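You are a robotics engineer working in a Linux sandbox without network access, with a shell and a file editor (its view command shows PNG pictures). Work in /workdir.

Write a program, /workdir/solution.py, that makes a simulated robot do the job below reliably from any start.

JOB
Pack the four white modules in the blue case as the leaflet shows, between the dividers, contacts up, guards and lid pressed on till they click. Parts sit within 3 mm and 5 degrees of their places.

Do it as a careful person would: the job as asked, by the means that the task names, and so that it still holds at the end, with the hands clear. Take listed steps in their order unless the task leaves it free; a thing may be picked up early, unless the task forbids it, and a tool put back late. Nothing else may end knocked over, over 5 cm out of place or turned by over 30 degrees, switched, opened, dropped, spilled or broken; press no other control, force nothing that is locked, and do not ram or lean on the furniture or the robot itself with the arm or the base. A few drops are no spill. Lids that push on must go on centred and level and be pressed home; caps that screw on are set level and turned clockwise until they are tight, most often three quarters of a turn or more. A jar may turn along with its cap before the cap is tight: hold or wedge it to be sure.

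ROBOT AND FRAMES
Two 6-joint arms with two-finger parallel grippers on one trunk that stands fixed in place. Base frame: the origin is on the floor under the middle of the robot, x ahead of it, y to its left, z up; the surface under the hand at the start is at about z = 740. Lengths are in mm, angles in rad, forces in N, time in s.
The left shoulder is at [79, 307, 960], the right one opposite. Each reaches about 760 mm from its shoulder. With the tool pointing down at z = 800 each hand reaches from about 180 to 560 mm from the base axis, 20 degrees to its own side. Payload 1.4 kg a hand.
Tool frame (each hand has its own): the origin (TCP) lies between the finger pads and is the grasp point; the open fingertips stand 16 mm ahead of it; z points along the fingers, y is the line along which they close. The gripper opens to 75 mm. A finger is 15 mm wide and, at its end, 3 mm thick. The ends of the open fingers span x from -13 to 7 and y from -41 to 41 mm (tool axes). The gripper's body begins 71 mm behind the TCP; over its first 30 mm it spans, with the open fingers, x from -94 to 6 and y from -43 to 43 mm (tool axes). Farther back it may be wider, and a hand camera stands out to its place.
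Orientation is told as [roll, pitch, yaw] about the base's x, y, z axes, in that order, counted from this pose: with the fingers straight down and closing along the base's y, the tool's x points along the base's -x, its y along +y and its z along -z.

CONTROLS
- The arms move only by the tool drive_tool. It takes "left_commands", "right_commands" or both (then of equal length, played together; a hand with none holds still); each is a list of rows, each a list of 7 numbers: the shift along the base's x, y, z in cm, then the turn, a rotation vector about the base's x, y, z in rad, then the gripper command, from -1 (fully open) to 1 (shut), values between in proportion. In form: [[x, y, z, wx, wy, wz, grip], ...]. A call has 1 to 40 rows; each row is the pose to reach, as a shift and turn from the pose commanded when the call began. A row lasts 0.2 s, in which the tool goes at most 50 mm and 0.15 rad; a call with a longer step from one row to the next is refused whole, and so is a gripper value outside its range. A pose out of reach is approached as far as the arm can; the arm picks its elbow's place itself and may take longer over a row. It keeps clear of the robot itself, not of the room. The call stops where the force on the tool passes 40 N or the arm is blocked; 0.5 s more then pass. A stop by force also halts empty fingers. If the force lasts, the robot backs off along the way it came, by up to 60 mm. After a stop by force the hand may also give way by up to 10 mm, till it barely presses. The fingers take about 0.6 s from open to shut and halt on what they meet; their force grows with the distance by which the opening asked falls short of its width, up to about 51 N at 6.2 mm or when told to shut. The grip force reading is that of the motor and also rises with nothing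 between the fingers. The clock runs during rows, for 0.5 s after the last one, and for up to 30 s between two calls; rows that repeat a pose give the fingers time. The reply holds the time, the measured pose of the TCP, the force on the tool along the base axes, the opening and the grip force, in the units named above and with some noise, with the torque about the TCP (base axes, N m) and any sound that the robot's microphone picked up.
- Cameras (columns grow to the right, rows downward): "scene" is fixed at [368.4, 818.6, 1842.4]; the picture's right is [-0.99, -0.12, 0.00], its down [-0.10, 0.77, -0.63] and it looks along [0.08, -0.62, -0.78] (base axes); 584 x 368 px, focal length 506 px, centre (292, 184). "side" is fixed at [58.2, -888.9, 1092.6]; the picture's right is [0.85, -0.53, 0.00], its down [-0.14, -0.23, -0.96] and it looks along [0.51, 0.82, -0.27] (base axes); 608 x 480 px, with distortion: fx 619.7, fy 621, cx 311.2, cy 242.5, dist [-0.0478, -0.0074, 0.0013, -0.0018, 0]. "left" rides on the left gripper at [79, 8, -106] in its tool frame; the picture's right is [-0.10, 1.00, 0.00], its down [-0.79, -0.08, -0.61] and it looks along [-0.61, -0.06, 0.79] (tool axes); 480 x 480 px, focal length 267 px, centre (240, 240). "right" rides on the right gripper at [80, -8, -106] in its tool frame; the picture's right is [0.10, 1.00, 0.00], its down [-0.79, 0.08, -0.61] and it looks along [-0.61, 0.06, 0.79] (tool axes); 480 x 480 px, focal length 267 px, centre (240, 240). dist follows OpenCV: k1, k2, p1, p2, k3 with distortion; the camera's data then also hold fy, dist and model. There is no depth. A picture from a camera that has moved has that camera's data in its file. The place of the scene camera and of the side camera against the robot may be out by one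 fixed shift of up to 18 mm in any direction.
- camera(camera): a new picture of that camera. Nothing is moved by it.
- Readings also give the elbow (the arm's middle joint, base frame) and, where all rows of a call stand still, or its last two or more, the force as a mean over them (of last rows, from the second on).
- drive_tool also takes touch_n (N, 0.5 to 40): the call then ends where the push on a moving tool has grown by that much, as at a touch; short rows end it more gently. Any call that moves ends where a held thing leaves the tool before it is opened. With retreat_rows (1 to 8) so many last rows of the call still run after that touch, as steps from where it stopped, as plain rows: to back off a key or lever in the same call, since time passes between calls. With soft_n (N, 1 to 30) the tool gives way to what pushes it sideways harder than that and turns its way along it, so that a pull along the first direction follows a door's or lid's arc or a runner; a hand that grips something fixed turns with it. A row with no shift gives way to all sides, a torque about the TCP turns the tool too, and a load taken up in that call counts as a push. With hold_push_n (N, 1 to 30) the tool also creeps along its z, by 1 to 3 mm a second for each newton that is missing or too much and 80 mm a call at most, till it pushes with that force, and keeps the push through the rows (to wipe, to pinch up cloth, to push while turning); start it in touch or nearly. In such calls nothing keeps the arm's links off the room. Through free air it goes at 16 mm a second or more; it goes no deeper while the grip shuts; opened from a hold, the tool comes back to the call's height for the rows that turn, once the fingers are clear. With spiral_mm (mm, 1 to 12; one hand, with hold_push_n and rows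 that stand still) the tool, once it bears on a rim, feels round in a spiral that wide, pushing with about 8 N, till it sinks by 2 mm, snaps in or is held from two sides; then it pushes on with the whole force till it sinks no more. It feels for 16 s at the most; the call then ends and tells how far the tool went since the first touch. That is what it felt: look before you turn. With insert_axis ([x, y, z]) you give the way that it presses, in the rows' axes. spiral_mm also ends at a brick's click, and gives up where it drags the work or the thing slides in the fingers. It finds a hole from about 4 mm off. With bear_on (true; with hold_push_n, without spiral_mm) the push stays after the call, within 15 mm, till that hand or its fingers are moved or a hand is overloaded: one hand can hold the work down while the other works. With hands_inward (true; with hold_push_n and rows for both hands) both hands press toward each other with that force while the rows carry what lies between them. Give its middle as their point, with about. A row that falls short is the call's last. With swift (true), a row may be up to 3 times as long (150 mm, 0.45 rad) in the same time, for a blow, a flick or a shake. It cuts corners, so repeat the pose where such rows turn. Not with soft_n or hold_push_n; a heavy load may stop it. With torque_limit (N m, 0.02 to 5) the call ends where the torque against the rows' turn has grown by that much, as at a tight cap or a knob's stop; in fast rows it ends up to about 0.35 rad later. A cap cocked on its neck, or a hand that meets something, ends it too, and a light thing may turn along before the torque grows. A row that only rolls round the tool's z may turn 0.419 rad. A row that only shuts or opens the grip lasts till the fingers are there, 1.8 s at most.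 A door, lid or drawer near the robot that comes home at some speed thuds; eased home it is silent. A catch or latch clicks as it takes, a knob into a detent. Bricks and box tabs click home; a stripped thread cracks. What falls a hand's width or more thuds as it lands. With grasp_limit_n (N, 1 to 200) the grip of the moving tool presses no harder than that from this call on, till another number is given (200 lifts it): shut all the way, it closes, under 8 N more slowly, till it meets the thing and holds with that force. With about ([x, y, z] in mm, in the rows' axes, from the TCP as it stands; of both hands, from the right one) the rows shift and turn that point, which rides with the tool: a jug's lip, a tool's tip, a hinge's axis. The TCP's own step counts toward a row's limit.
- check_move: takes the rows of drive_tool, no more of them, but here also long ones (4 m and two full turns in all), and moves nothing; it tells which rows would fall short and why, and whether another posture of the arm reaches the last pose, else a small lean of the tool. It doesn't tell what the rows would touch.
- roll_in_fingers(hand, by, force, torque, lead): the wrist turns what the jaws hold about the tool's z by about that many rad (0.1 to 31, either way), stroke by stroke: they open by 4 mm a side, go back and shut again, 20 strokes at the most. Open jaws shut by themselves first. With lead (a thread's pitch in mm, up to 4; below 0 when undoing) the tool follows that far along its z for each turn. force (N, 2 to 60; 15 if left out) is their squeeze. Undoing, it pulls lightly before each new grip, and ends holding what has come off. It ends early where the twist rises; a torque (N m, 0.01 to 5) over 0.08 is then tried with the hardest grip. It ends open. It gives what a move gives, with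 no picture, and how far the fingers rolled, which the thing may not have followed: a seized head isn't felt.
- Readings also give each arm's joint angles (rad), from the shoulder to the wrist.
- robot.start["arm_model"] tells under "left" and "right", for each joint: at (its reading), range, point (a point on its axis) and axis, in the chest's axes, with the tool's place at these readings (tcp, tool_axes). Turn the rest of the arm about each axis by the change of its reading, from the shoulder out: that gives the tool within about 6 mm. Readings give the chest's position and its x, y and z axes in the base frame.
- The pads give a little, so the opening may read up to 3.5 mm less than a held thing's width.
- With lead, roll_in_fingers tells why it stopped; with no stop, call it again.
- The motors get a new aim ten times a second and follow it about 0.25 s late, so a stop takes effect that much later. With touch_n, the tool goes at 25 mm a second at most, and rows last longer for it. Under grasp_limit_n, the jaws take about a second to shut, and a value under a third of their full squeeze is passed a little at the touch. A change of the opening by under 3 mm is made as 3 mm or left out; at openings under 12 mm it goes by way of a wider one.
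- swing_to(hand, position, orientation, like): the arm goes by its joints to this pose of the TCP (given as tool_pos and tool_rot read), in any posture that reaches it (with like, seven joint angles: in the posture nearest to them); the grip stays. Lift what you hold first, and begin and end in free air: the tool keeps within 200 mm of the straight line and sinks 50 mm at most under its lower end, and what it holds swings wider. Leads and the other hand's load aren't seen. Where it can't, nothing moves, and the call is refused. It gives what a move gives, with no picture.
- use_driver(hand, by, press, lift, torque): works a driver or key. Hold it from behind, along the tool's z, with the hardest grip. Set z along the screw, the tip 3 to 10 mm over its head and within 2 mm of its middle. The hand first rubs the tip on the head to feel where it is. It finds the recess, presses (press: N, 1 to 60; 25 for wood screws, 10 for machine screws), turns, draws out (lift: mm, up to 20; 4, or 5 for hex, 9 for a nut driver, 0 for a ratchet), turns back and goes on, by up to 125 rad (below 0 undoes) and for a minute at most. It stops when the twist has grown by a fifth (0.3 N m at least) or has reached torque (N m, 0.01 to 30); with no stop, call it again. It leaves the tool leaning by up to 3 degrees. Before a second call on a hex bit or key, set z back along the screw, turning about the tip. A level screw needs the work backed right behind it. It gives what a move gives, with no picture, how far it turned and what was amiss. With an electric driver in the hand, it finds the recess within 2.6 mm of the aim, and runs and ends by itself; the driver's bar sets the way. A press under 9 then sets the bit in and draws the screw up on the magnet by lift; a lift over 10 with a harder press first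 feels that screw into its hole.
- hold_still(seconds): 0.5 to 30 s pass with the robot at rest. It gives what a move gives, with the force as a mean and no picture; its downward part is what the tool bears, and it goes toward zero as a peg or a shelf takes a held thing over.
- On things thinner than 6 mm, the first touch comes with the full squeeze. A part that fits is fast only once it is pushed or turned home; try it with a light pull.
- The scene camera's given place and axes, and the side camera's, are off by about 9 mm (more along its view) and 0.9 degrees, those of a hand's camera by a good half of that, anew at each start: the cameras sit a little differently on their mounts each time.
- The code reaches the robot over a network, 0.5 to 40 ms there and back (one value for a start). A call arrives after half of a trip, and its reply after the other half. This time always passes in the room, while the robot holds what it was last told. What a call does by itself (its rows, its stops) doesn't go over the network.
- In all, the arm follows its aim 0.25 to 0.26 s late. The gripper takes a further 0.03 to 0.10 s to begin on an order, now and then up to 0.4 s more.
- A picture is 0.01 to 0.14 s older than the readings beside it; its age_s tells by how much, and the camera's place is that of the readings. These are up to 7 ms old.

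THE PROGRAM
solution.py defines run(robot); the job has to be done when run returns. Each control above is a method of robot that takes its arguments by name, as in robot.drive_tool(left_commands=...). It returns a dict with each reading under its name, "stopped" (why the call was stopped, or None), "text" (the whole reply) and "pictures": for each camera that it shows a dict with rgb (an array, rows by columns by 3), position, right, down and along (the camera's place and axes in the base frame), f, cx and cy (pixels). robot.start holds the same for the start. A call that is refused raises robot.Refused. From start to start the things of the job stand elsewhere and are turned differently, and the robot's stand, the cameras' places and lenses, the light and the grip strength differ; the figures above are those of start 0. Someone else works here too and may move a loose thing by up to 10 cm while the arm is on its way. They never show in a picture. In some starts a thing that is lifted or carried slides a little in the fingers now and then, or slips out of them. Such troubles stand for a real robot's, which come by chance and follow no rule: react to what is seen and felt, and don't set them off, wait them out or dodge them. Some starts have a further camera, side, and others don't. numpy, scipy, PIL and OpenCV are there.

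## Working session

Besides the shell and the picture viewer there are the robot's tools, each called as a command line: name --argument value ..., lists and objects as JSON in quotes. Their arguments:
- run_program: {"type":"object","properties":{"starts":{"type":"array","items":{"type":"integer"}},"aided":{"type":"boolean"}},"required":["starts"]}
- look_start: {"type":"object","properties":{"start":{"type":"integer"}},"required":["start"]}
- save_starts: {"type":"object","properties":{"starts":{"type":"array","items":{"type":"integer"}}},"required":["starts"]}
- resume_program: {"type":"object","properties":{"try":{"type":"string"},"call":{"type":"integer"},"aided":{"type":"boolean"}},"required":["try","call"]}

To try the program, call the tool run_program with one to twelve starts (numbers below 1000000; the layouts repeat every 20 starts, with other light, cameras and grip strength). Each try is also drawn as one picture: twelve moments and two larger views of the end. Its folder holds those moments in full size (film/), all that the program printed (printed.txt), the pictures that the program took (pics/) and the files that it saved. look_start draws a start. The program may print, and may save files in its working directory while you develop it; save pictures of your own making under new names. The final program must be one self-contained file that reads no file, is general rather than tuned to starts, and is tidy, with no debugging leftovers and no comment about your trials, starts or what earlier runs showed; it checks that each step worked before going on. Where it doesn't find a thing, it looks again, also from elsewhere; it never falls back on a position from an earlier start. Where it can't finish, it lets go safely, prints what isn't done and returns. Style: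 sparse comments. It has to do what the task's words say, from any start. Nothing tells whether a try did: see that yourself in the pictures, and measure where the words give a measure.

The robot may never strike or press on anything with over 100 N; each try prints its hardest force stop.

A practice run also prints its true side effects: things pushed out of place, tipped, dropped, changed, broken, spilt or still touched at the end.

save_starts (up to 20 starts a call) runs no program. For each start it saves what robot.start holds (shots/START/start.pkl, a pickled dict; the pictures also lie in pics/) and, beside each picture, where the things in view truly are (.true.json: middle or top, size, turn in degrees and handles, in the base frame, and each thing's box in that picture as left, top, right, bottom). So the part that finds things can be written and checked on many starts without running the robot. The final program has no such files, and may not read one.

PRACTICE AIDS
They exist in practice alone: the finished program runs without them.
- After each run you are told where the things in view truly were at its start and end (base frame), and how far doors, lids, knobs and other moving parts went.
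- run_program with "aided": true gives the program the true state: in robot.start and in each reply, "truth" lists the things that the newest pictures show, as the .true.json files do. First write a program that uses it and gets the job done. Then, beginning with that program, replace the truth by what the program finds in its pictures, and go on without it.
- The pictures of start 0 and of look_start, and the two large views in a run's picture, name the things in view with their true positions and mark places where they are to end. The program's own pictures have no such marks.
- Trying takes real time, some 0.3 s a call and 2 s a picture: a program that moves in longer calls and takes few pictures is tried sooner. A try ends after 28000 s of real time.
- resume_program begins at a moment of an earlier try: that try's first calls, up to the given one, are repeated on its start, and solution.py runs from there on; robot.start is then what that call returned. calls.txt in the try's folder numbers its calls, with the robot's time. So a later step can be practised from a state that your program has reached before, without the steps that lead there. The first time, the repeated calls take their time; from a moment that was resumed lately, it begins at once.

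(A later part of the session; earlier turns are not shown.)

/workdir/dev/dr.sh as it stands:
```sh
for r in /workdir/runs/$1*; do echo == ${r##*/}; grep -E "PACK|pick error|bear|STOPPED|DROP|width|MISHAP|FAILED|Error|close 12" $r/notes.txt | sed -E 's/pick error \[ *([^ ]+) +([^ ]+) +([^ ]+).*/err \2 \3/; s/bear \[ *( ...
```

run_program --starts '[105,96,99,98,100,114,112,125]' --aided true

```text
start 105: the program ran to its end; ended at 128 s after 69 calls; force stops 0; side effects: none; picture: runs/025_start105/film.png
truly, at the start (base frame, mm): transit case middle [573.0, -143.0, 764.0], turned 50.0 degrees; long divider middle [595.0, 130.0, 771.0], turned -90.0 degrees; long divider middle [640.0, 130.0, 771.0], turned -90.0 degrees; cross divider middle [550.0, 130.0, 771.0], turned -90.0 degrees; white module middle [392.0, -251.0, 772.0], turned 9.0 degrees; white module middle [441.0, -363.0, 772.0], turned -22.0 degrees; white module middle [465.0, -458.0, 772.0], turned 17.0 degrees; white module middle [494.0, -569.0, 772.0], turned 11.0 degrees; contact guard middle [361.0, -108.0, 746.0], turned -1.0 degrees; contact guard middle [536.0, 31.0, 746.0], turned -8.0 degrees; contact guard middle [363.0, 141.0, 746.0], turned 21.0 degrees; contact guard middle [445.0, 167.0, 746.0], turned -46.0 degrees; case lid middle [604.0, -395.0, 773.0], turned -91.0 degrees
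truly, at the end (base frame, mm): transit case middle [573.0, -143.0, 764.0], turned 50.0 degrees; long divider middle [328.0, 455.0, 741.0], turned -92.0 degrees; long divider middle [435.0, 448.0, 741.0], turned -92.0 degrees; cross divider middle [550.0, 130.0, 771.0], turned -90.0 degrees; white module middle [392.0, -251.0, 772.0], turned 9.0 degrees; white module middle [441.0, -363.0, 772.0], turned -22.0 degrees; white module middle [465.0, -458.0, 772.0], turned 17.0 degrees; white module middle [494.0, -569.0, 772.0], turned 11.0 degrees; contact guard middle [361.0, -108.0, 746.0], turned -1.0 degrees; contact guard middle [536.0, 31.0, 746.0], turned -8.0 degrees; contact guard middle [363.0, 141.0, 746.0], turned 21.0 degrees; contact guard middle [445.0, 167.0, 746.0], turned -46.0 degrees; case lid middle [604.0, -395.0, 773.0], turned -91.0 degrees

start 96: the program ran to its end; ended at 158 s after 93 calls; force stops 0; side effects: none; picture: runs/025_start96/film.png
truly, at the start (base frame, mm): transit case middle [532.0, -99.0, 764.0], turned -90.0 degrees; long divider middle [595.0, 180.0, 771.0], turned -90.0 degrees; long divider middle [640.0, 180.0, 771.0], turned -90.0 degrees; cross divider middle [550.0, 180.0, 771.0], turned -90.0 degrees; white module middle [543.0, -248.0, 772.0], turned 3.0 degrees; white module middle [429.0, -293.0, 772.0], turned -8.0 degrees; white module middle [460.0, -396.0, 772.0], turned -6.0 degrees; white module middle [429.0, -485.0, 772.0], turned 124.0 degrees; contact guard middle [387.0, -2.0, 746.0], turned -29.0 degrees; contact guard middle [356.0, 134.0, 746.0], turned -38.0 degrees; contact guard middle [347.0, 209.0, 746.0], turned -2.0 degrees; contact guard middle [461.0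, 195.0, 746.0], turned 35.0 degrees; case lid middle [700.0, -373.0, 773.0], turned -94.0 degrees
truly, at the end (base frame, mm): transit case middle [532.0, -99.0, 764.0], turned -90.0 degrees; long divider middle [361.0, 469.0, 741.0], turned -90.0 degrees; long divider middle [425.0, 473.0, 741.0], turned -90.0 degrees; cross divider middle [550.0, 180.0, 771.0], turned -90.0 degrees; white module middle [543.0, -248.0, 772.0], turned 3.0 degrees; white module middle [429.0, -293.0, 772.0], turned -8.0 degrees; white module middle [460.0, -396.0, 772.0], turned -6.0 degrees; white module middle [429.0, -485.0, 772.0], turned 124.0 degrees; contact guard middle [387.0, -2.0, 746.0], turned -29.0 degrees; contact guard middle [356.0, 134.0, 746.0], turned -38.0 degrees; contact guard middle [347.0, 209.0, 746.0], turned -2.0 degrees; contact guard middle [461.0, 195.0, 746.0], turned 35.0 degrees; case lid middle [700.0, -373.0, 773.0], turned -94.0 degrees

start 99: the program ran to its end; ended at 164 s after 93 calls; force stops 0; side effects: none; picture: runs/025_start99/film.png
truly, at the start (base frame, mm): transit case middle [540.0, -85.0, 764.0], turned -83.0 degrees; long divider middle [595.0, 180.0, 771.0], turned -90.0 degrees; long divider middle [640.0, 180.0, 771.0], turned -90.0 degrees; cross divider middle [550.0, 180.0, 771.0], turned -90.0 degrees; white module middle [420.0, -258.0, 772.0], turned -33.0 degrees; white module middle [497.0, -340.0, 772.0], turned -1.0 degrees; white module middle [479.0, -414.0, 772.0], turned -10.0 degrees; white module middle [529.0, -493.0, 772.0], turned 14.0 degrees; contact guard middle [385.0, -18.0, 746.0], turned 11.0 degrees; contact guard middle [412.0, 93.0, 746.0], turned 15.0 degrees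; contact guard middle [407.0, 230.0, 746.0], turned 7.0 degrees; contact guard middle [461.0, 299.0, 746.0], turned 8.0 degrees; case lid middle [673.0, -381.0, 773.0], turned -80.0 degrees
truly, at the end (base frame, mm): transit case middle [540.0, -85.0, 764.0], turned -83.0 degrees; long divider middle [340.0, 462.0, 741.0], turned -91.0 degrees; long divider middle [392.0, 465.0, 741.0], turned -89.0 degrees; cross divider middle [550.0, 180.0, 771.0], turned -90.0 degrees; white module middle [420.0, -258.0, 772.0], turned -33.0 degrees; white module middle [497.0, -340.0, 772.0], turned -1.0 degrees; white module middle [479.0, -414.0, 772.0], turned -10.0 degrees; white module middle [529.0, -493.0, 772.0], turned 14.0 degrees; contact guard middle [385.0, -18.0, 746.0], turned 11.0 degrees; contact guard middle [412.0, 93.0, 746.0], turned 15.0 degrees; contact guard middle [407.0, 230.0, 746.0], turned 7.0 degrees; contact guard middle [461.0, 299.0, 746.0], turned 8.0 degrees; case lid middle [673.0, -381.0, 773.0], turned -80.0 degrees

start 98: the program ran to its end; ended at 176 s after 100 calls; force stops 0; side effects: none; picture: runs/025_start98/film.png
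truly, at the start (base frame, mm): transit case middle [581.0, -82.0, 764.0], turned -161.0 degrees; long divider middle [595.0, 180.0, 771.0], turned -90.0 degrees; long divider middle [640.0, 180.0, 771.0], turned -90.0 degrees; cross divider middle [550.0, 180.0, 771.0], turned -90.0 degrees; white module middle [387.0, -217.0, 772.0], turned -2.0 degrees; white module middle [385.0, -335.0, 772.0], turned -35.0 degrees; white module middle [433.0, -415.0, 772.0], turned -7.0 degrees; white module middle [393.0, -494.0, 772.0], turned -24.0 degrees; contact guard middle [399.0, -44.0, 746.0], turned -34.0 degrees; contact guard middle [381.0, 33.0, 746.0], turned 26.0 degrees; contact guard middle [387.0, 149.0, 746.0], turned -4.0 degrees; contact guard middle [462.0, 285.0, 746.0], turned 168.0 degrees; case lid middle [624.0, -341.0, 773.0], turned -97.0 degrees
truly, at the end (base frame, mm): transit case middle [581.0, -82.0, 764.0], turned -161.0 degrees; long divider middle [367.0, 472.0, 741.0], turned -86.0 degrees; long divider middle [425.0, 473.0, 741.0], turned -91.0 degrees; cross divider middle [550.0, 180.0, 771.0], turned -90.0 degrees; white module middle [387.0, -217.0, 772.0], turned -2.0 degrees; white module middle [385.0, -335.0, 772.0], turned -35.0 degrees; white module middle [433.0, -415.0, 772.0], turned -7.0 degrees; white module middle [393.0, -494.0, 772.0], turned -24.0 degrees; contact guard middle [399.0, -44.0, 746.0], turned -34.0 degrees; contact guard middle [381.0, 33.0, 746.0], turned 26.0 degrees; contact guard middle [387.0, 149.0, 746.0], turned -4.0 degrees; contact guard middle [462.0, 285.0, 746.0], turned 168.0 degrees; case lid middle [624.0, -341.0, 773.0], turned -97.0 degrees

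start 100: the program ran to its end; ended at 145 s after 86 calls; force stops 0; side effects: none; picture: runs/025_start100/film.png
truly, at the start (base frame, mm): transit case middle [572.0, -127.0, 764.0], turned -23.0 degrees; long divider middle [595.0, 180.0, 771.0], turned -90.0 degrees; long divider middle [640.0, 180.0, 771.0], turned -90.0 degrees; cross divider middle [550.0, 180.0, 771.0], turned -90.0 degrees; white module middle [418.0, -283.0, 772.0], turned 10.0 degrees; white module middle [461.0, -351.0, 772.0], turned -2.0 degrees; white module middle [453.0, -411.0, 772.0], turned -12.0 degrees; white module middle [453.0, -525.0, 772.0], turned 14.0 degrees; contact guard middle [510.0, 27.0, 746.0], turned 35.0 degrees; contact guard middle [407.0, 44.0, 746.0], turned 127.0 degrees; contact guard middle [370.0, 199.0, 746.0], turned -29.0 degrees; contact guard middle [401.0, 320.0, 746.0], turned 12.0 degrees; case lid middle [612.0, -422.0, 773.0], turned -97.0 degrees
truly, at the end (base frame, mm): transit case middle [572.0, -127.0, 764.0], turned -23.0 degrees; long divider middle [362.0, 467.0, 741.0], turned -86.0 degrees; long divider middle [428.0, 467.0, 741.0], turned -91.0 degrees; cross divider middle [550.0, 180.0, 771.0], turned -90.0 degrees; white module middle [418.0, -283.0, 772.0], turned 10.0 degrees; white module middle [461.0, -351.0, 772.0], turned -2.0 degrees; white module middle [453.0, -411.0, 772.0], turned -12.0 degrees; white module middle [453.0, -525.0, 772.0], turned 14.0 degrees; contact guard middle [510.0, 27.0, 746.0], turned 35.0 degrees; contact guard middle [407.0, 44.0, 746.0], turned 127.0 degrees; contact guard middle [370.0, 199.0, 746.0], turned -29.0 degrees; contact guard middle [401.0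, 320.0, 746.0], turned 12.0 degrees; case lid middle [612.0, -422.0, 773.0], turned -97.0 degrees

start 114: the program ran to its end; ended at 440 s after 245 calls; force stops 0; side effects: none; picture: runs/025_start114/film.png
truly, at the start (base frame, mm): transit case middle [560.0, -101.0, 764.0], turned -86.0 degrees; long divider middle [595.0, 180.0, 771.0], turned -90.0 degrees; long divider middle [640.0, 180.0, 771.0], turned -90.0 degrees; cross divider middle [550.0, 180.0, 771.0], turned -90.0 degrees; white module middle [383.0, -234.0, 772.0], turned 0.0 degrees; white module middle [478.0, -304.0, 772.0], turned -23.0 degrees; white module middle [381.0, -419.0, 772.0], turned 3.0 degrees; white module middle [410.0, -506.0, 772.0], turned 2.0 degrees; contact guard middle [400.0, -11.0, 746.0], turned 9.0 degrees; contact guard middle [543.0, 65.0, 746.0], turned 4.0 degrees; contact guard middle [379.0, 114.0, 746.0], turned -26.0 degrees; contact guard middle [426.0, 238.0, 746.0], turned -176.0 degrees; case lid middle [633.0, -367.0, 773.0], turned -107.0 degrees
truly, at the end (base frame, mm): transit case middle [560.0, -101.0, 764.0], turned -86.0 degrees; long divider middle [380.0, 472.0, 741.0], turned -89.0 degrees; long divider middle [675.0, 170.0, 747.0], turned -91.0 degrees; cross divider middle [550.0, 180.0, 771.0], turned -90.0 degrees; white module middle [383.0, -234.0, 772.0], turned 0.0 degrees; white module middle [478.0, -304.0, 772.0], turned -23.0 degrees; white module middle [381.0, -419.0, 772.0], turned 3.0 degrees; white module middle [410.0, -506.0, 772.0], turned 2.0 degrees; contact guard middle [400.0, -11.0, 746.0], turned 9.0 degrees; contact guard middle [543.0, 65.0, 746.0], turned 4.0 degrees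; contact guard middle [379.0, 114.0, 746.0], turned -26.0 degrees; contact guard middle [426.0, 238.0, 746.0], turned -176.0 degrees; case lid middle [633.0, -367.0, 773.0], turned -107.0 degrees

start 112: the program ran to its end; ended at 204 s after 119 calls; force stops 0; side effects: none; picture: runs/025_start112/film.png
truly, at the start (base frame, mm): transit case middle [572.0, -113.0, 764.0], turned -42.0 degrees; long divider middle [595.0, 180.0, 771.0], turned -90.0 degrees; long divider middle [640.0, 180.0, 771.0], turned -90.0 degrees; cross divider middle [550.0, 180.0, 771.0], turned -90.0 degrees; white module middle [368.0, -207.0, 772.0], turned -10.0 degrees; white module middle [415.0, -344.0, 772.0], turned 11.0 degrees; white module middle [419.0, -414.0, 772.0], turned -8.0 degrees; white module middle [462.0, -504.0, 772.0], turned 78.0 degrees; contact guard middle [406.0, 50.0, 746.0], turned -16.0 degrees; contact guard middle [359.0, 117.0, 746.0], turned -5.0 degrees; contact guard middle [404.0, 188.0, 746.0], turned 0.0 degrees; contact guard middle [529.0, 293.0, 746.0], turned 6.0 degrees; case lid middle [603.0, -395.0, 773.0], turned -92.0 degrees
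truly, at the end (base frame, mm): transit case middle [572.0, -113.0, 764.0], turned -42.0 degrees; long divider middle [361.0, 458.0, 741.0], turned -92.0 degrees; long divider middle [414.0, 458.0, 741.0], turned -92.0 degrees; cross divider middle [550.0, 180.0, 771.0], turned -90.0 degrees; white module middle [368.0, -207.0, 772.0], turned -10.0 degrees; white module middle [415.0, -344.0, 772.0], turned 11.0 degrees; white module middle [419.0, -414.0, 772.0], turned -8.0 degrees; white module middle [462.0, -504.0, 772.0], turned 78.0 degrees; contact guard middle [406.0, 50.0, 746.0], turned -16.0 degrees; contact guard middle [359.0, 117.0, 746.0], turned -5.0 degrees; contact guard middle [404.0, 188.0, 746.0], turned 0.0 degrees; contact guard middle [529.0, 293.0, 746.0], turned 6.0 degrees; case lid middle [603.0, -395.0, 773.0], turned -92.0 degrees

start 125: the program ran to its end; ended at 152 s after 89 calls; force stops 0; side effects: none; picture: runs/025_start125/film.png
truly, at the start (base frame, mm): transit case middle [573.0, -143.0, 764.0], turned 50.0 degrees; long divider middle [595.0, 130.0, 771.0], turned -90.0 degrees; long divider middle [640.0, 130.0, 771.0], turned -90.0 degrees; cross divider middle [550.0, 130.0, 771.0], turned -90.0 degrees; white module middle [392.0, -251.0, 772.0], turned 9.0 degrees; white module middle [441.0, -363.0, 772.0], turned -22.0 degrees; white module middle [466.0, -458.0, 772.0], turned 17.0 degrees; white module middle [494.0, -569.0, 772.0], turned 11.0 degrees; contact guard middle [361.0, -108.0, 746.0], turned -1.0 degrees; contact guard middle [536.0, 31.0, 746.0], turned -8.0 degrees; contact guard middle [363.0, 141.0, 746.0], turned 21.0 degrees; contact guard middle [445.0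, 167.0, 746.0], turned -46.0 degrees; case lid middle [604.0, -395.0, 773.0], turned -91.0 degrees
truly, at the end (base frame, mm): transit case middle [573.0, -143.0, 764.0], turned 50.0 degrees; long divider middle [372.0, 459.0, 741.0], turned -91.0 degrees; long divider middle [428.0, 447.0, 741.0], turned -94.0 degrees; cross divider middle [550.0, 130.0, 771.0], turned -90.0 degrees; white module middle [392.0, -251.0, 772.0], turned 9.0 degrees; white module middle [441.0, -363.0, 772.0], turned -22.0 degrees; white module middle [466.0, -458.0, 772.0], turned 17.0 degrees; white module middle [494.0, -569.0, 772.0], turned 11.0 degrees; contact guard middle [361.0, -108.0, 746.0], turned -1.0 degrees; contact guard middle [536.0, 31.0, 746.0], turned -8.0 degrees; contact guard middle [363.0, 141.0, 746.0], turned 21.0 degrees; contact guard middle [445.0, 167.0, 746.0], turned -46.0 degrees; case lid middle [604.0, -395.0, 773.0], turned -91.0 degrees
```

```bash
cd /workdir; sh dev/dr.sh 025
```

```text
== 025_start100

PACK left [632.8 177.5 748.2] -12;MISHAP the left arm cannot reach its aim;
PACK left [637.8 170.2 748.2] -14;err 0.2 0.5;close 12 3.6 13.1;(0.2,4.) 0.8 7.0 w 3.5 12.7;(0.2,4.) 11.8 18.9 w 2.7 9.5;DROP True [ 0.2  0.5   2.4  0.0 -0.0  0.  ];
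PACK left [593.3 169.8 748.1] -4;err -0.5 1.2;close 12 2.7 11.5;(0.1,4.) 2.9 10.5 w 2.9 11.8;(0.1,4.) 1.2 7.9 w 2.9 12.2;DROP True [-0.5  0.4 -1.2 -0.0  0.    0.  ];
== 025_start105

PACK left [645.8 127.9 748.1] -18;err -0.4 -0.4;close 12 3.7 13.4;(0.2,4.) 1.0 8.5 w 3.7 13.4;(0.2,4.) 14.2 19.5 w 2.8 8.0;DROP True [ 1.6 -0.0  3.4  0.0 -0.0 -0.  ];
PACK left [598.9 128.4 748.1] -8;err 0.0 0.7;close 12 2.8 14.8;(0.3,4.) 0.1 5.7 w 2.8 15.3;(0.3,4.) 11.1 18.6 w 2.8 14.4;DROP True [-0.5 -0.3  1.7 -0.0  0.0 -0.  ];
== 025_start112

PACK left [651.2 184.9 748.4] -16;MISHAP the left arm cannot reach its aim;
PACK left [652.8 183.1 748.5] -18;err 1.1 1.7;close 12 4.7 13.2;close 12 4.9 12.4;close 12 4.7 12.9;close 12 3.8 12.1;(0.2,4.) 0.9 4.5 w 3.8 13.2;(0.2,4.) 1.7 5.4 w 3.6 12.0;(0.2,4.) 3.0 5.3 w 3.6 11.8;DROP True [-0.0 -0.1  3.0 -0.0 -0.    0.  ];
PACK left [607.0 182.4 748.7] -8;err 0.2 0.1;close 12 2.9 13.5;(0.3,4.) 0.7 3.6 w 2.7 13.2;(0.3,4.) -0.0 3.2 w 2.7 12.8;(0.3,4.) 0.2 4.9 w 2.7 13.5;(0.3,4.) 7.8 12.0 w 2.7 13.8;DROP True [ 0.0 -0.0  0.3   0.    0.   -0.  ];
== 025_start114

PACK left [642.9 169.1 748.4] -16;err -0.9 -3.5;close 12 3.6 21.5;close 12 3.7 10.5;(0.2,4.) 2.1 9.9 w 4.1 11.2;STOPPED the held thing left the tool;width 0.0;MISHAP the long divider did not come with the fingers;
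PACK left [639.3 172.6 748.5 ] -14;err 1.1 -0.2;close 12 0.0 11.9;width 0.0;MISHAP the long divider did not come with the fingers;
PACK left [639.5 171.5 748.5] -14;err -1.1 0.4;close 12 0.0 46.6;close 12 0.0 11.7;width 0.0;MISHAP the long divider did not come with the fingers;
PACK left [639.5 171.6 748.5] -14;err 0.2 -0.3;close 12 0.3 0.1;width 0.3;MISHAP the long divider did not come with the fingers;
PACK left [639.5  171.6 748.5] -14;err -0.4 0.2;close 12 0.0 46.2;close 12 0.0 34.1;close 12 0.0 11.4;width 0.0;MISHAP the long divider did not come with the fingers;
PACK left [639.4 171.5 748.5] -14;err -0.3 -0.5;close 12 0.0 11.4;width 0.0;MISHAP the long divider did not come with the fingers;
PACK left [639.3 171.5 748.5] -14;err 3.4 4.1;close 12 0.0 0.1;width 0.0;MISHAP the long divider did not come with the fingers;
PACK left [639.3  171.6  748.5] -14;err 0.9 0.1;close 12 0.0 0.0;width 0.0;MISHAP the long divider did not come with the fingers;
PACK left [639.2  171.6 748.5] -14;err 0.4 -0.2;close 12 0.2 0.1;width 0.2;MISHAP the long divider did not come with the fingers;
PACK left [639.1 171.6 748.5] -14;err 0.0 0.8;close 12 0.0 7.1;width 0.0;MISHAP the long divider did not come with the fingers;FAILED the long divider did not come with the fingers;
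PACK left [592.7 172.2 748.3] -6;err 0.4 -0.1;close 12 2.6 16.1;(0.2,4.) 8.8 20.0 w 2.6 15.5;DROP True [ 0.3  -0.2  -1.8 -0.    0.   -0.  ];
== 025_start125

PACK left [645.3 124.2  748.3] -18;err 0.3 -0.6;close 12 3.6 19.6;close 12 4.1 8.3;(0.2,4.) 1.7 4.8 w 4.1 8.9;(0.2,4.) 3.8 8.8 w 4.2 9.4;(0.2,4.) 13.0 18.7 w 2.5 14.0;DROP True [ 1.5 -0.2  2.7  -0.0 -0.0  0.0];
PACK left [596.4 128.1 748.3] -8;err -0.3 0.8;close 12 2.8 15.4;(0.3,4.) -0.1 5.0 w 2.7 15.3;(0.3,4.) -0.6 3.3 w 2.7 15.5;(0.3,4.) 0.1 6.3 w 2.7 15.1;(0.3,4.) 10.1 14.7 w 2.7 14.8;DROP True [ 0.5  -0.2  -0.5  0.   -0.    0.0];
== 025_start96

PACK left [638.2 174.1  748.1] -14;MISHAP the left arm cannot reach its aim;
PACK left [644.3 166.4  748.1] -16;err 0.3 0.3;close 12 4.7 8.9;close 12 4.3 12.1;(0.2,4.) -0.2 3.3 w 4.3 11.3;(0.2,4.) 1.0 7.6 w 4.3 11.1;(0.2,4.) -0.1 4.4 w 4.3 11.6;DROP True [-0.4  0.0 -0.0 -0.   -0.0  0.  ];
PACK left [599.5 165.8 748.0] -6;err 1.2 0.1;close 12 2.8 12.7;(0.2,4.) 0.6 0.9 w 2.8 12.9;(0.7,4.2) 0.5 5.7 w 2.8 13.1;(0.2,4.) -0.5 4.1 w 2.8 12.8;(0.2,4.) 7.4 13.5 w 2.8 12.1;DROP True [ 1.2  0.0 -1.8  0.0 -0.0 -0.  ];
== 025_start98

PACK left [645.4 169.5 748.3] -16;err 0.3 0.6;close 12 4.3 17.6;close 12 4.3 12.1;(0.2,4.) 1.0 1.7 w 4.3 12.8;(0.7,4.2) 0.3 5.0 w 4.7 13.1;(0.2,4.) 0.0 4.1 w 4.3 12.1;(0.2,4.) 0.2 6.5 w 4.3 11.9;DROP True [ 0.1  0.4   0.2   0.   -0.0 -0.0];
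PACK left [600.9  168.7 748.1] -8;err -0.2 -0.8;close 12 3.1 10.1;(0.3,4.) 0.8 1.1 w 3.1 9.8;(0.7,4.2) -0.2 2.3 w 2.7 9.4;(1.2,4.5) 0.1 5.1 w 2.7 9.5;(0.3,4.) -0.2 6.2 w 2.7 9.3;(0.3,4.) 12.5 13.2 w 2.7 8.1;DROP True [-0.3   0.0 -0.3 -0.   -0.0 -0.  ];
== 025_start99

PACK left [652.3 169.2 748.6] -18;err -0.4 -0.1;close 12 3.5 19.9;close 12 3.3 12.9;(0.2,4.) 5.1 13.6 w 3.5 14.1;(0.2,4.) 13.5 24.5 w 2.6 9.9;DROP True [ 1.5  0.3  4.1  0.0 -0.0 -0.  ];
PACK left [610.2 167.6 748.7] -8;err 0.6 1.2;close 12 3.3 7.9;(0.3,4.) -0.2 13.8 w 2.9 12.8;(0.3,4.) 9.9 20.2 w 2.6 11.7;DROP True [ 0.9  0.2 -0.9  0.0 -0.0 -0.  ];
```

```bash
cd /workdir && wc -l src/* && ls dev && ls | head -50
```

```text
   75 src/a_math.py
   98 src/b_shapes.py
  260 src/c_vision.py
  176 src/d_arm.py
  147 src/e_filter.py
  206 src/f_hand.py
  131 src/g_world.py
  134 src/h_plans.py
  401 src/i_job.py
 1628 total
an1.py
an2.py
an3.py
base0.py
base1.py
bl.py
build.py
cal_case.pkl
cal_guard.pkl
cal_lid.pkl
cal_module.pkl
cal_rack.pkl
calib.py
cmd.py
data.py
dr.sh
ed.py
fake.py
fr.py
geo.py
gf.py
jl.py
kd.pkl
kin.py
layouts.py
lib.py
mont.py
n.sh
old.py
plot.py
rec.py
replay.py
s.sh
sh.py
shapes0.py
src17
src19
st.py
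t1.py
t10.py
t11.py
t12.py
t13.py
t14.py
t15.py
t2.py
t3.py
t4.py
t5.py
t6.py
t7.py
t8.py
t9.py
tx.py
vis0.py
x1.py
x2.py
x3.py
zoom.py
dev
pics
runs
shots
solution.py
src
start0
view
```

```bash
cd /workdir && cat src/i_job.py
```

```text
LOOKOUTS = [((270, 170, 970), 0, 0.05), ((350, 170, 1030), 0, 0.4), ((340, 500, 1030), 0.2, 0.4),
            ((260, 500, 970), 0.15, 0.05)]
CLICKING = GUARD, LID


class Handling(World):
    """Finding, taking and moving things on the bench."""

    def look_out(self, hand, lookout, shift=(0, 0, 0)):
        position, yaw, lean = lookout
        side = np.sign(hand.linkage.base[1])
        hand.go(tool_pose(np.add(position, shift) * (1, side, 1), side * yaw, lean))
        view = self.snap(hand)
        self.find_ends(view)
        return view

    def calibrate(self):
        for hand in self.hands:
            hand.anchor()
        for hand in self.hands:
            views = [View(self.robot.start['pictures'][hand.side], np.eye(4))]
            for lookout in LOOKOUTS[::-1] * 2:
                views.append(self.look_out(hand, lookout))
                if len(views) > 2 and self.find_fingers(hand, views):
                    break
            else:
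                raise Mishap(f'the {hand.side} camera does not show its fingers')

    def missing(self):
        return [thing for thing in self.things if thing.parent is None and not (thing.known and thing.sightings > 1)]

    def survey(self):
        """Looks round, from other places each time, till everything has been seen twice."""
        def detour(option):
            hand, ((x, y, _), _, lean) = option
            middle = (x + 50 + 300 * lean, y * np.sign(hand.linkage.base[1]))
            return min(norm(thing.pose[:2, 3] - middle) for thing in self.missing()) + 300 * bool(hand.held)

        for shift in ((0, 0, 0), (40, 50, -30), (20, -50, 20), (70, 0, -60)):
            options = list(itertools.product(self.hands, LOOKOUTS))
            while options and self.missing():
                hand, lookout = options.pop(options.index(min(options, key=detour)))
                view = self.look_out(hand, lookout, shift)
                self.study(view)
                if lookout is LOOKOUTS[0] and self.front is None:
                    self.find_front(view)
        if self.missing():
            raise Lost(f'a {self.missing()[0].shape.name} cannot be found')

    def look(self, hands, roots):
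        """Verdicts on these things and what they hold; one camera that finds a thing is enough."""
        verdicts = {}
        for view in [self.snap(hand) for hand in hands][::-1]:
            for thing, verdict in self.measure(view, roots).items():
                verdicts[thing] = verdicts.get(thing) if verdict is None else verdict or bool(verdicts.get(thing))
        return verdicts

    def landmarks(self, thing):
        others = [other for other in self.known([thing.root]) if other.parent is None]
        return [thing.root, *sorted(others, key=lambda other: norm(other.pose[:3, 3] - thing.pose[:3, 3]))[:2]]

    def hover(self, hand, thing, grasp, height):
        """Goes over a grasp and checks that the thing is still there."""
        hand.make_room([hand.reach(thing.pose @ grasp)])
        hand.go(thing.pose @ grasp, height)
        if not self.look([hand], self.landmarks(thing))[thing.root]:
            thing.root.known = False
            hand.rise(70)
            self.study(self.snap(hand), [thing.root.shape])
            raise Mishap(f'the {thing.shape.name} is not where it was')

    def pick(self, plan):
        hand, thing, hold = plan.hand, plan.thing, HOLDS[plan.thing.shape]
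        hand.grip = 1 - (hold.width + 24) / 37.5
        for height in (35, 14):
            self.hover(hand, thing, plan.grasp, hold.depth + height)
        aim, source, rest = thing.pose @ plan.grasp, thing.parent, thing.local
        hand.go(hand.on_arc(aim, 3))
        hand.align(aim, TIP, 0.8)
        hand.sink(apply(aim, TIP)[2], TIP)
        if source is self.rack:
            hand.level(apply(aim, TIP)[2], TIP)
        note('pick error', untwist(inv(aim) @ hand.pose))
        hand.relax()
        hand.pinch() if source is self.rack else hand.close(hold.force)
        offset = untwist(inv(hand.pose) @ thing.pose @ plan.grip) * (1, 0, 1, 0, 1, 0)
        thing.put(hand, twist(offset) @ inv(plan.grip), SLID)
        hand.held, hand.clicks = thing, 0
        if source is self.rack and not hand.draw_out(hold.force) or not hand.holds():
            note('width', hand.width)
            self.release(hand, source, rest, SEATED if source else 2 * SHIFTED)
            raise Mishap(f'the {thing.shape.name} did not come with the fingers')

    def release(self, hand, parent, local, spread):
        thing, hand.held = hand.held, None
        thing.put(parent, local, spread)
        hand.relax()
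        hand.open_to(HOLDS[thing.shape].width + 16)
        hand.rise(HOLDS[thing.shape].depth + 25)

    def release_on_bench(self, hand):
        t = hand.held.pose
        self.release(hand, None, flat_pose(*t[:2, 3], yaw_of(t)), 2 * SHIFTED)

    def put_down(self, hand, goal):
        thing = hand.held
        hand.go(goal @ inv(thing.local), 20)
        self.look([hand], self.landmarks(thing))
        hand.go(goal @ inv(thing.local), 4)
        hand.sink(TABLE - 3, thing.local[:3, 3], force=2)
        self.release_on_bench(hand)
        self.look([hand], self.landmarks(thing))

    def set_aside(self, thing, route=None):
        plan = plan_carry(self, [thing], free_spots(self, thing, route), TILTING)
        if plan is None:
            raise Mishap(f'there is no way to set a {thing.shape.name} aside')
        note('ASIDE', thing, plan.hand.side, thing.pose[:2, 3], plan.goal[:2, 3], turn_vector(plan.grasp[:3, :3] @ DOWN))
        self.pick(plan)
        self.put_down(plan.hand, plan.goal)

    def drag(self, plan):
        hand, route = plan.hand, plan.goal
        start = inv(flat_pose(*route[0])) @ hand.pose
        path = [hand.solve(flat_pose(*place) @ start) for place in route[1:]]
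        path = [q for q in path if q is not None]
        hand.make_room(path)
        hand.follow(path, free=False)

    def fetch_case(self):
        """Slides the case to where both arms reach it, its long side toward the robot."""
        case, nearest = self.case, max(self.front + 66, 345)
        goals = [(x, y, np.pi / 2 + yaw, max(x - nearest, 20 * (nearest - x)) / 100 + (y * (x - 300) / 3500) ** 2 + abs(yaw))
                 for x in nearest + np.array([-16, -8, 0, 20]) if x > self.front + 60
                 for y in (-45, -25, -5, 15, 35) for yaw in (0, -0.15, 0.15)]
        walls = [((x, y, 39), yaw) for x in (0, 35, -35, 70, -70) for y in (51.9, -51.9) for yaw in (0, np.pi)]
        walls += [((x, y, 39), yaw) for y in (0, 33, -33) for x in (101.7, -101.7) for yaw in (np.pi / 2, -np.pi / 2)]
        grips = [grip_pose(tip, yaw, lean) for lean in (0, 0.2, -0.2, 0.4) for tip, yaw in walls]
        for _ in range(12):
            if (max(nearest - 26, self.front + 54) < case.pose[0, 3] < nearest + 35 and abs(case.pose[1, 3] + 5) < 55
                    and abs(wrap(yaw_of(case.pose) - np.pi / 2, np.pi)) < 0.25):
                return
            plan, blockers = plan_slide(self, case, goals, grips, 27)
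            note('SLIDE', plan.hand.side, plan.goal[[0, 7, -1]], blockers)
            if blockers:
                self.set_aside(blockers[0], plan.goal)
                continue
            self.pick(plan)
            self.drag(plan)
            self.release_on_bench(plan.hand)
            plan.hand.rise(50)
            self.study(self.snap(plan.hand), [CASE])
            self.survey()
        raise Mishap('the case cannot be brought within reach')

    def fetch_lid(self):
        """Draws the lid closer by its handle."""
        lid, far = self.lid, np.sign(self.lid.pose[0, 1])
        way = lid.pose[:2, 1] * far
        places = [lid.pose[:2, 3] - pull * way + (0, y) for pull in np.arange(30, 260, 15) for y in (0, -25, 25)]
        goals = [(*p, yaw_of(lid.pose), abs(min(norm(p - h.linkage.base[:2]) for h in self.hands) - 440) / 50)
                 for p in places]
        grips = [grip_pose((0, far * (22 + 18 * np.tan(lean)), 46), far * np.pi / 2, lean)
                 for lean in (0.3, 0.45, 0.6, 0.7, 0.8, 0.9)]
        plan, _ = plan_slide(self, lid, goals, grips, 36)
        hand = plan.hand
        note('RAKE', plan.goal[[0, 7, -1]], turn_vector(plan.grasp[:3, :3] @ DOWN))
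        hand.grip = 1 - 36 / 37.5
        self.hover(hand, lid, plan.grasp, 40)
        aim = lid.pose @ plan.grasp
        hand.go(aim, 4)
        hand.sink(apply(aim, TIP)[2], TIP)
        self.drag(plan)
        hand.go(pose(np.r_[12 * way, 6]) @ hand.pose, free=False)
        hand.rise(60)
        lid.put(None, pose(np.r_[12 * way, 0]) @ flat_pose(*plan.goal[-1]), 3 * SHIFTED)
        self.study(self.snap(hand), [LID])
        self.survey()


class Fitting:
    """A held part and its seat; lead is an allowance along the part for what it will drift."""

    def __init__(self, hand, parent, local):
        self.hand, self.thing, self.parent, self.local, self.lead = hand, hand.held, parent, local, 0.0

    @property
    def seat(self):
        return self.parent.pose @ self.local

    @property
    def foot(self):
        return self.thing.local[:3, 3]

    def aim(self, height):
        return self.seat @ pose((self.lead, 0, height)) @ inv(self.thing.local)

    def error(self):
        return untwist(inv(self.seat) @ self.thing.pose) * [1, 1, 1, 1e3, 1e3, 1e3]

    def height(self):
        return apply(inv(self.seat) @ self.thing.pose, self.thing.shape.box[::2])[:, 2].max()

    def clicked(self):
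        return self.thing.shape in CLICKING and self.hand.clicks > 0


class Job(Handling):
    """The packing itself."""

    def post_watcher(self, hand, tools):
        """Brings the other hand's camera to where it sees the case beside the working hand."""
        watcher, target = hand.other, apply(self.case.pose, (0, 0, 55))
        balls = np.vstack([hand.balls(q) for q in [hand.q, *map(hand.solve, tools)] if q is not None])
        x, y, z = apply(inv(watcher.camera.pose), target)
        if gap(watcher.balls(watcher.q), balls) < 10 or abs(y / z + 0.38) > 0.12 or abs(x / z) > 0.25:
            q = plan_watch(watcher, target, balls)
            note('watch', q)
            watcher.travel(watcher.home if q is None else q)

    def inspect(self, hand, jolt=0.2):
        """Both cameras measure the held thing against the case."""
        thing = hand.held
        thing.loosen(jolt * SLID)
        self.case.loosen(0.5 * jolt * SHIFTED)
        verdicts = self.look([hand, hand.other], [self.case, thing])
        if not verdicts[self.case]:
            self.case.known = False
            raise Mishap('the case is not where it was')
        if not verdicts[thing] or not hand.holds():
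            raise Mishap(f'the {thing.shape.name} is not seen in the fingers')

    def enter(self, fitting, entry, free):
        """Lines the part up just over an opening and lowers it in."""
        hand = fitting.hand
        for _ in range(4):
            hand.go(hand.on_arc(fitting.aim(entry), 6), free=free)
            hand.align(fitting.aim(entry), fitting.foot, 1.0, clear=3)
            for _ in range(3):
                self.inspect(hand)
                before = hand.held.pose
                note('near', fitting.error())
                hand.align(fitting.aim(entry), fitting.foot, 0.5, clear=2)
                if norm(hand.held.pose[:2, 3] - before[:2, 3]) < 1.5:
                    break
            hand.sink(fitting.seat[2, 3] + entry + 2.5, fitting.foot)
            hand.align(fitting.aim(entry), fitting.foot, 0.5, clear=0)
            note('aligned', fitting.error())
            hand.sink(fitting.seat[2, 3] + entry - 6, fitting.foot)
            self.inspect(hand, 1)
            note('in', fitting.height() < entry - 2, fitting.error())
            if fitting.height() < entry - 2:
                return
        raise Mishap(f'the {hand.held.shape.name} does not go in')

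    def press(self, fitting):
        """Pushes harder and harder till the part is home."""
        hand, shape = fitting.hand, fitting.thing.shape
        for force in (5, 10, 15, 20, 24, 28) if shape in CLICKING else (5, 10, 15):
            if force > 20:
                hand.close(max(HOLDS[shape].force, 40))
            hand.push(force, apply(fitting.thing.local, (0, 0, shape.height)))
            note('push', force, fitting.error(), hand.reply[hand.side + '_force'])
            if hand.clicks if shape in CLICKING else fitting.height() < 1:
                return True
        hand.relax()
        self.inspect(hand, 2)
        note('pressed', fitting.error())
        return shape not in CLICKING and fitting.error()[2] < 5

    def insert(self, fitting):
        hand, shape = fitting.hand, fitting.thing.shape
        entries = HOLDS[shape].entries
        hand.go(fitting.aim(entries[0]), 22)
        self.post_watcher(hand, [fitting.aim(0)])
        self.inspect(hand, 1)
        note('hover', fitting.error())
        if shape is GUARD:
            # Nothing guides a guard along its module, and it drifts on the shoulder's arc.
            fitting.lead = apply(inv(fitting.seat) @ hand.on_arc(fitting.aim(0), 3), fitting.foot)[0]
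        for _ in range(3):
            for entry in entries:
                self.enter(fitting, entry, free=entry == entries[0])
            lead, fitting.lead = fitting.lead, 0
            hand.feed(fitting.aim(0), 0, fitting.foot, [(0, 0, -force) for force in (0, 3, 6, 10)])
            note('down', lead, fitting.error())
            offset = fitting.error()[0] * (shape is GUARD)
            if fitting.clicked() or abs(offset) < 1.9 and self.press(fitting):
                return
            fitting.lead = lead - 0.6 * offset
            hand.relax()
            hand.rise(entries[0] + 5)
        raise Mishap(f'the {shape.name} does not go home')

    def seat(self, fitting):
        hand, thing = fitting.hand, fitting.thing
        if not fitting.clicked():
            self.insert(fitting)
        note('pushed', hand.clicks, fitting.error())
        self.release(hand, fitting.parent, fitting.local, SEATED)
        for rise in (40, 0):
            self.case.loosen(SHIFTED)
            verdict = self.look([hand, hand.other], [self.case])[thing]
            note('seated', verdict, fitting.error())
            if verdict:
                return
            thing.loosen(SEATED)
            hand.rise(rise)
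        self.lose(thing)
        raise Mishap(f'the {thing.shape.name} does not sit in its place')

    def pack(self, shape, parent, place):
        hand = next((hand for hand in self.hands if hand.held), None)
        if hand is None:
            things = [thing for thing in self.known() if thing.shape is shape and thing.parent in (None, self.rack)]
            if shape is LONG:
                things = [max(things, key=lambda thing: thing.pose[0, 3])]
            for _ in range(4):
                plan = plan_carry(self, things, [parent.pose @ place @ half for half in HALVES], HOLDS[shape].slants)
                if plan:
                    break
                self.fetch_case()
                self.fetch_lid() if shape is LID else self.set_aside(things[0])
            else:
                raise Mishap(f'no hand can take a {shape.name} to its place')
            note('PACK', shape.name, plan.hand.side, plan.thing.pose[:3, 3], turn_vector(plan.grasp[:3, :3] @ DOWN))
            self.pick(plan)
            hand = plan.hand
        thing = hand.held
        ways = [(hand.solve(parent.pose @ place @ half @ inv(thing.local)), place @ half) for half in HALVES]
        ways = [(abs(q[5]), local) for q, local in ways if q is not None]
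        if not ways:
            raise Mishap(f'the {shape.name} cannot be brought to its place')
        self.seat(Fitting(hand, parent, min(ways, key=lambda way: way[0])[1]))
        return thing

    def regain(self, thorough):
        """Frees the arms after a mishap and finds what has gone astray."""
        for hand in sorted(self.hands, key=lambda hand: hand.adrift):
            if hand.held and not hand.holds():
                note('DROPPED', hand.held, hand.held.pose[:3, 3])
                self.lose(hand.held)
                hand.held = None
            elif hand.held is self.case:
                self.release_on_bench(hand)
            fast = hand.held and hand.held.shape in CLICKING and hand.clicks
            if hand.adrift and not fast:
                hand.rise(25)
                hand.anchor()
            if thorough and not hand.held:
                hand.travel(hand.home)
        self.survey()

    def attempt(self, step, *details):
        for count in range(10):
            try:
                self.regain(thorough=count > 1)
                return step(*details)
            except Mishap as mishap:
                note('MISHAP', mishap)
                if count == 9 or isinstance(mishap, Lost):
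                    raise

    def let_go(self, hand):
        """Sets down what a hand still holds, and clears it away."""
        if hand.held is self.case or hand.held and hand.clicks:
            self.release_on_bench(hand)
        elif hand.held:
            spots = [spot for spot in free_spots(self, hand.held) if approach(hand, spot @ inv(hand.held.local), 20)]
            if spots:
                self.put_down(hand, spots[0])
            else:
                hand.sink(TABLE, hand.held.local[:3, 3])
                self.release_on_bench(hand)
        hand.travel(hand.home)

    def work(self):
        stages = [(LONG, pose((0, y, 4.5))) for y in (14.4, -14.4)] + [(CROSS, flat_pose(0, 0, np.pi / 2, 4.5))]
        stages += [(MODULE, pose((x, y, 3))) for x in (49.5, -49.5) for y in (33.2, -33.2)]
        stages += [(GUARD, pose((0, 0, 52.7)))] * 4 + [(LID, pose((0, 0, 37)))]
        bare = []
        try:
            self.calibrate()
            self.attempt(self.fetch_case)
            while stages:
                shape, place = stages[0]
                thing = self.attempt(self.pack, shape, bare.pop(0) if shape is GUARD else self.case, place)
                bare += [thing] * (shape is MODULE)
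                stages.pop(0)
        except Mishap as mishap:
            left = collections.Counter(shape.name for shape, _ in stages)
            print(f'Stopped: {mishap}. Not packed:', ', '.join(f'{count} x {name}' for name, count in left.items()))
        else:
            print('The case is packed and its lid has clicked.')
        for hand in sorted(self.hands, key=lambda hand: bool(hand.held)) * 2:
            with contextlib.suppress(Mishap):
                self.let_go(hand)


def run(robot):
    Job(robot).work()
```

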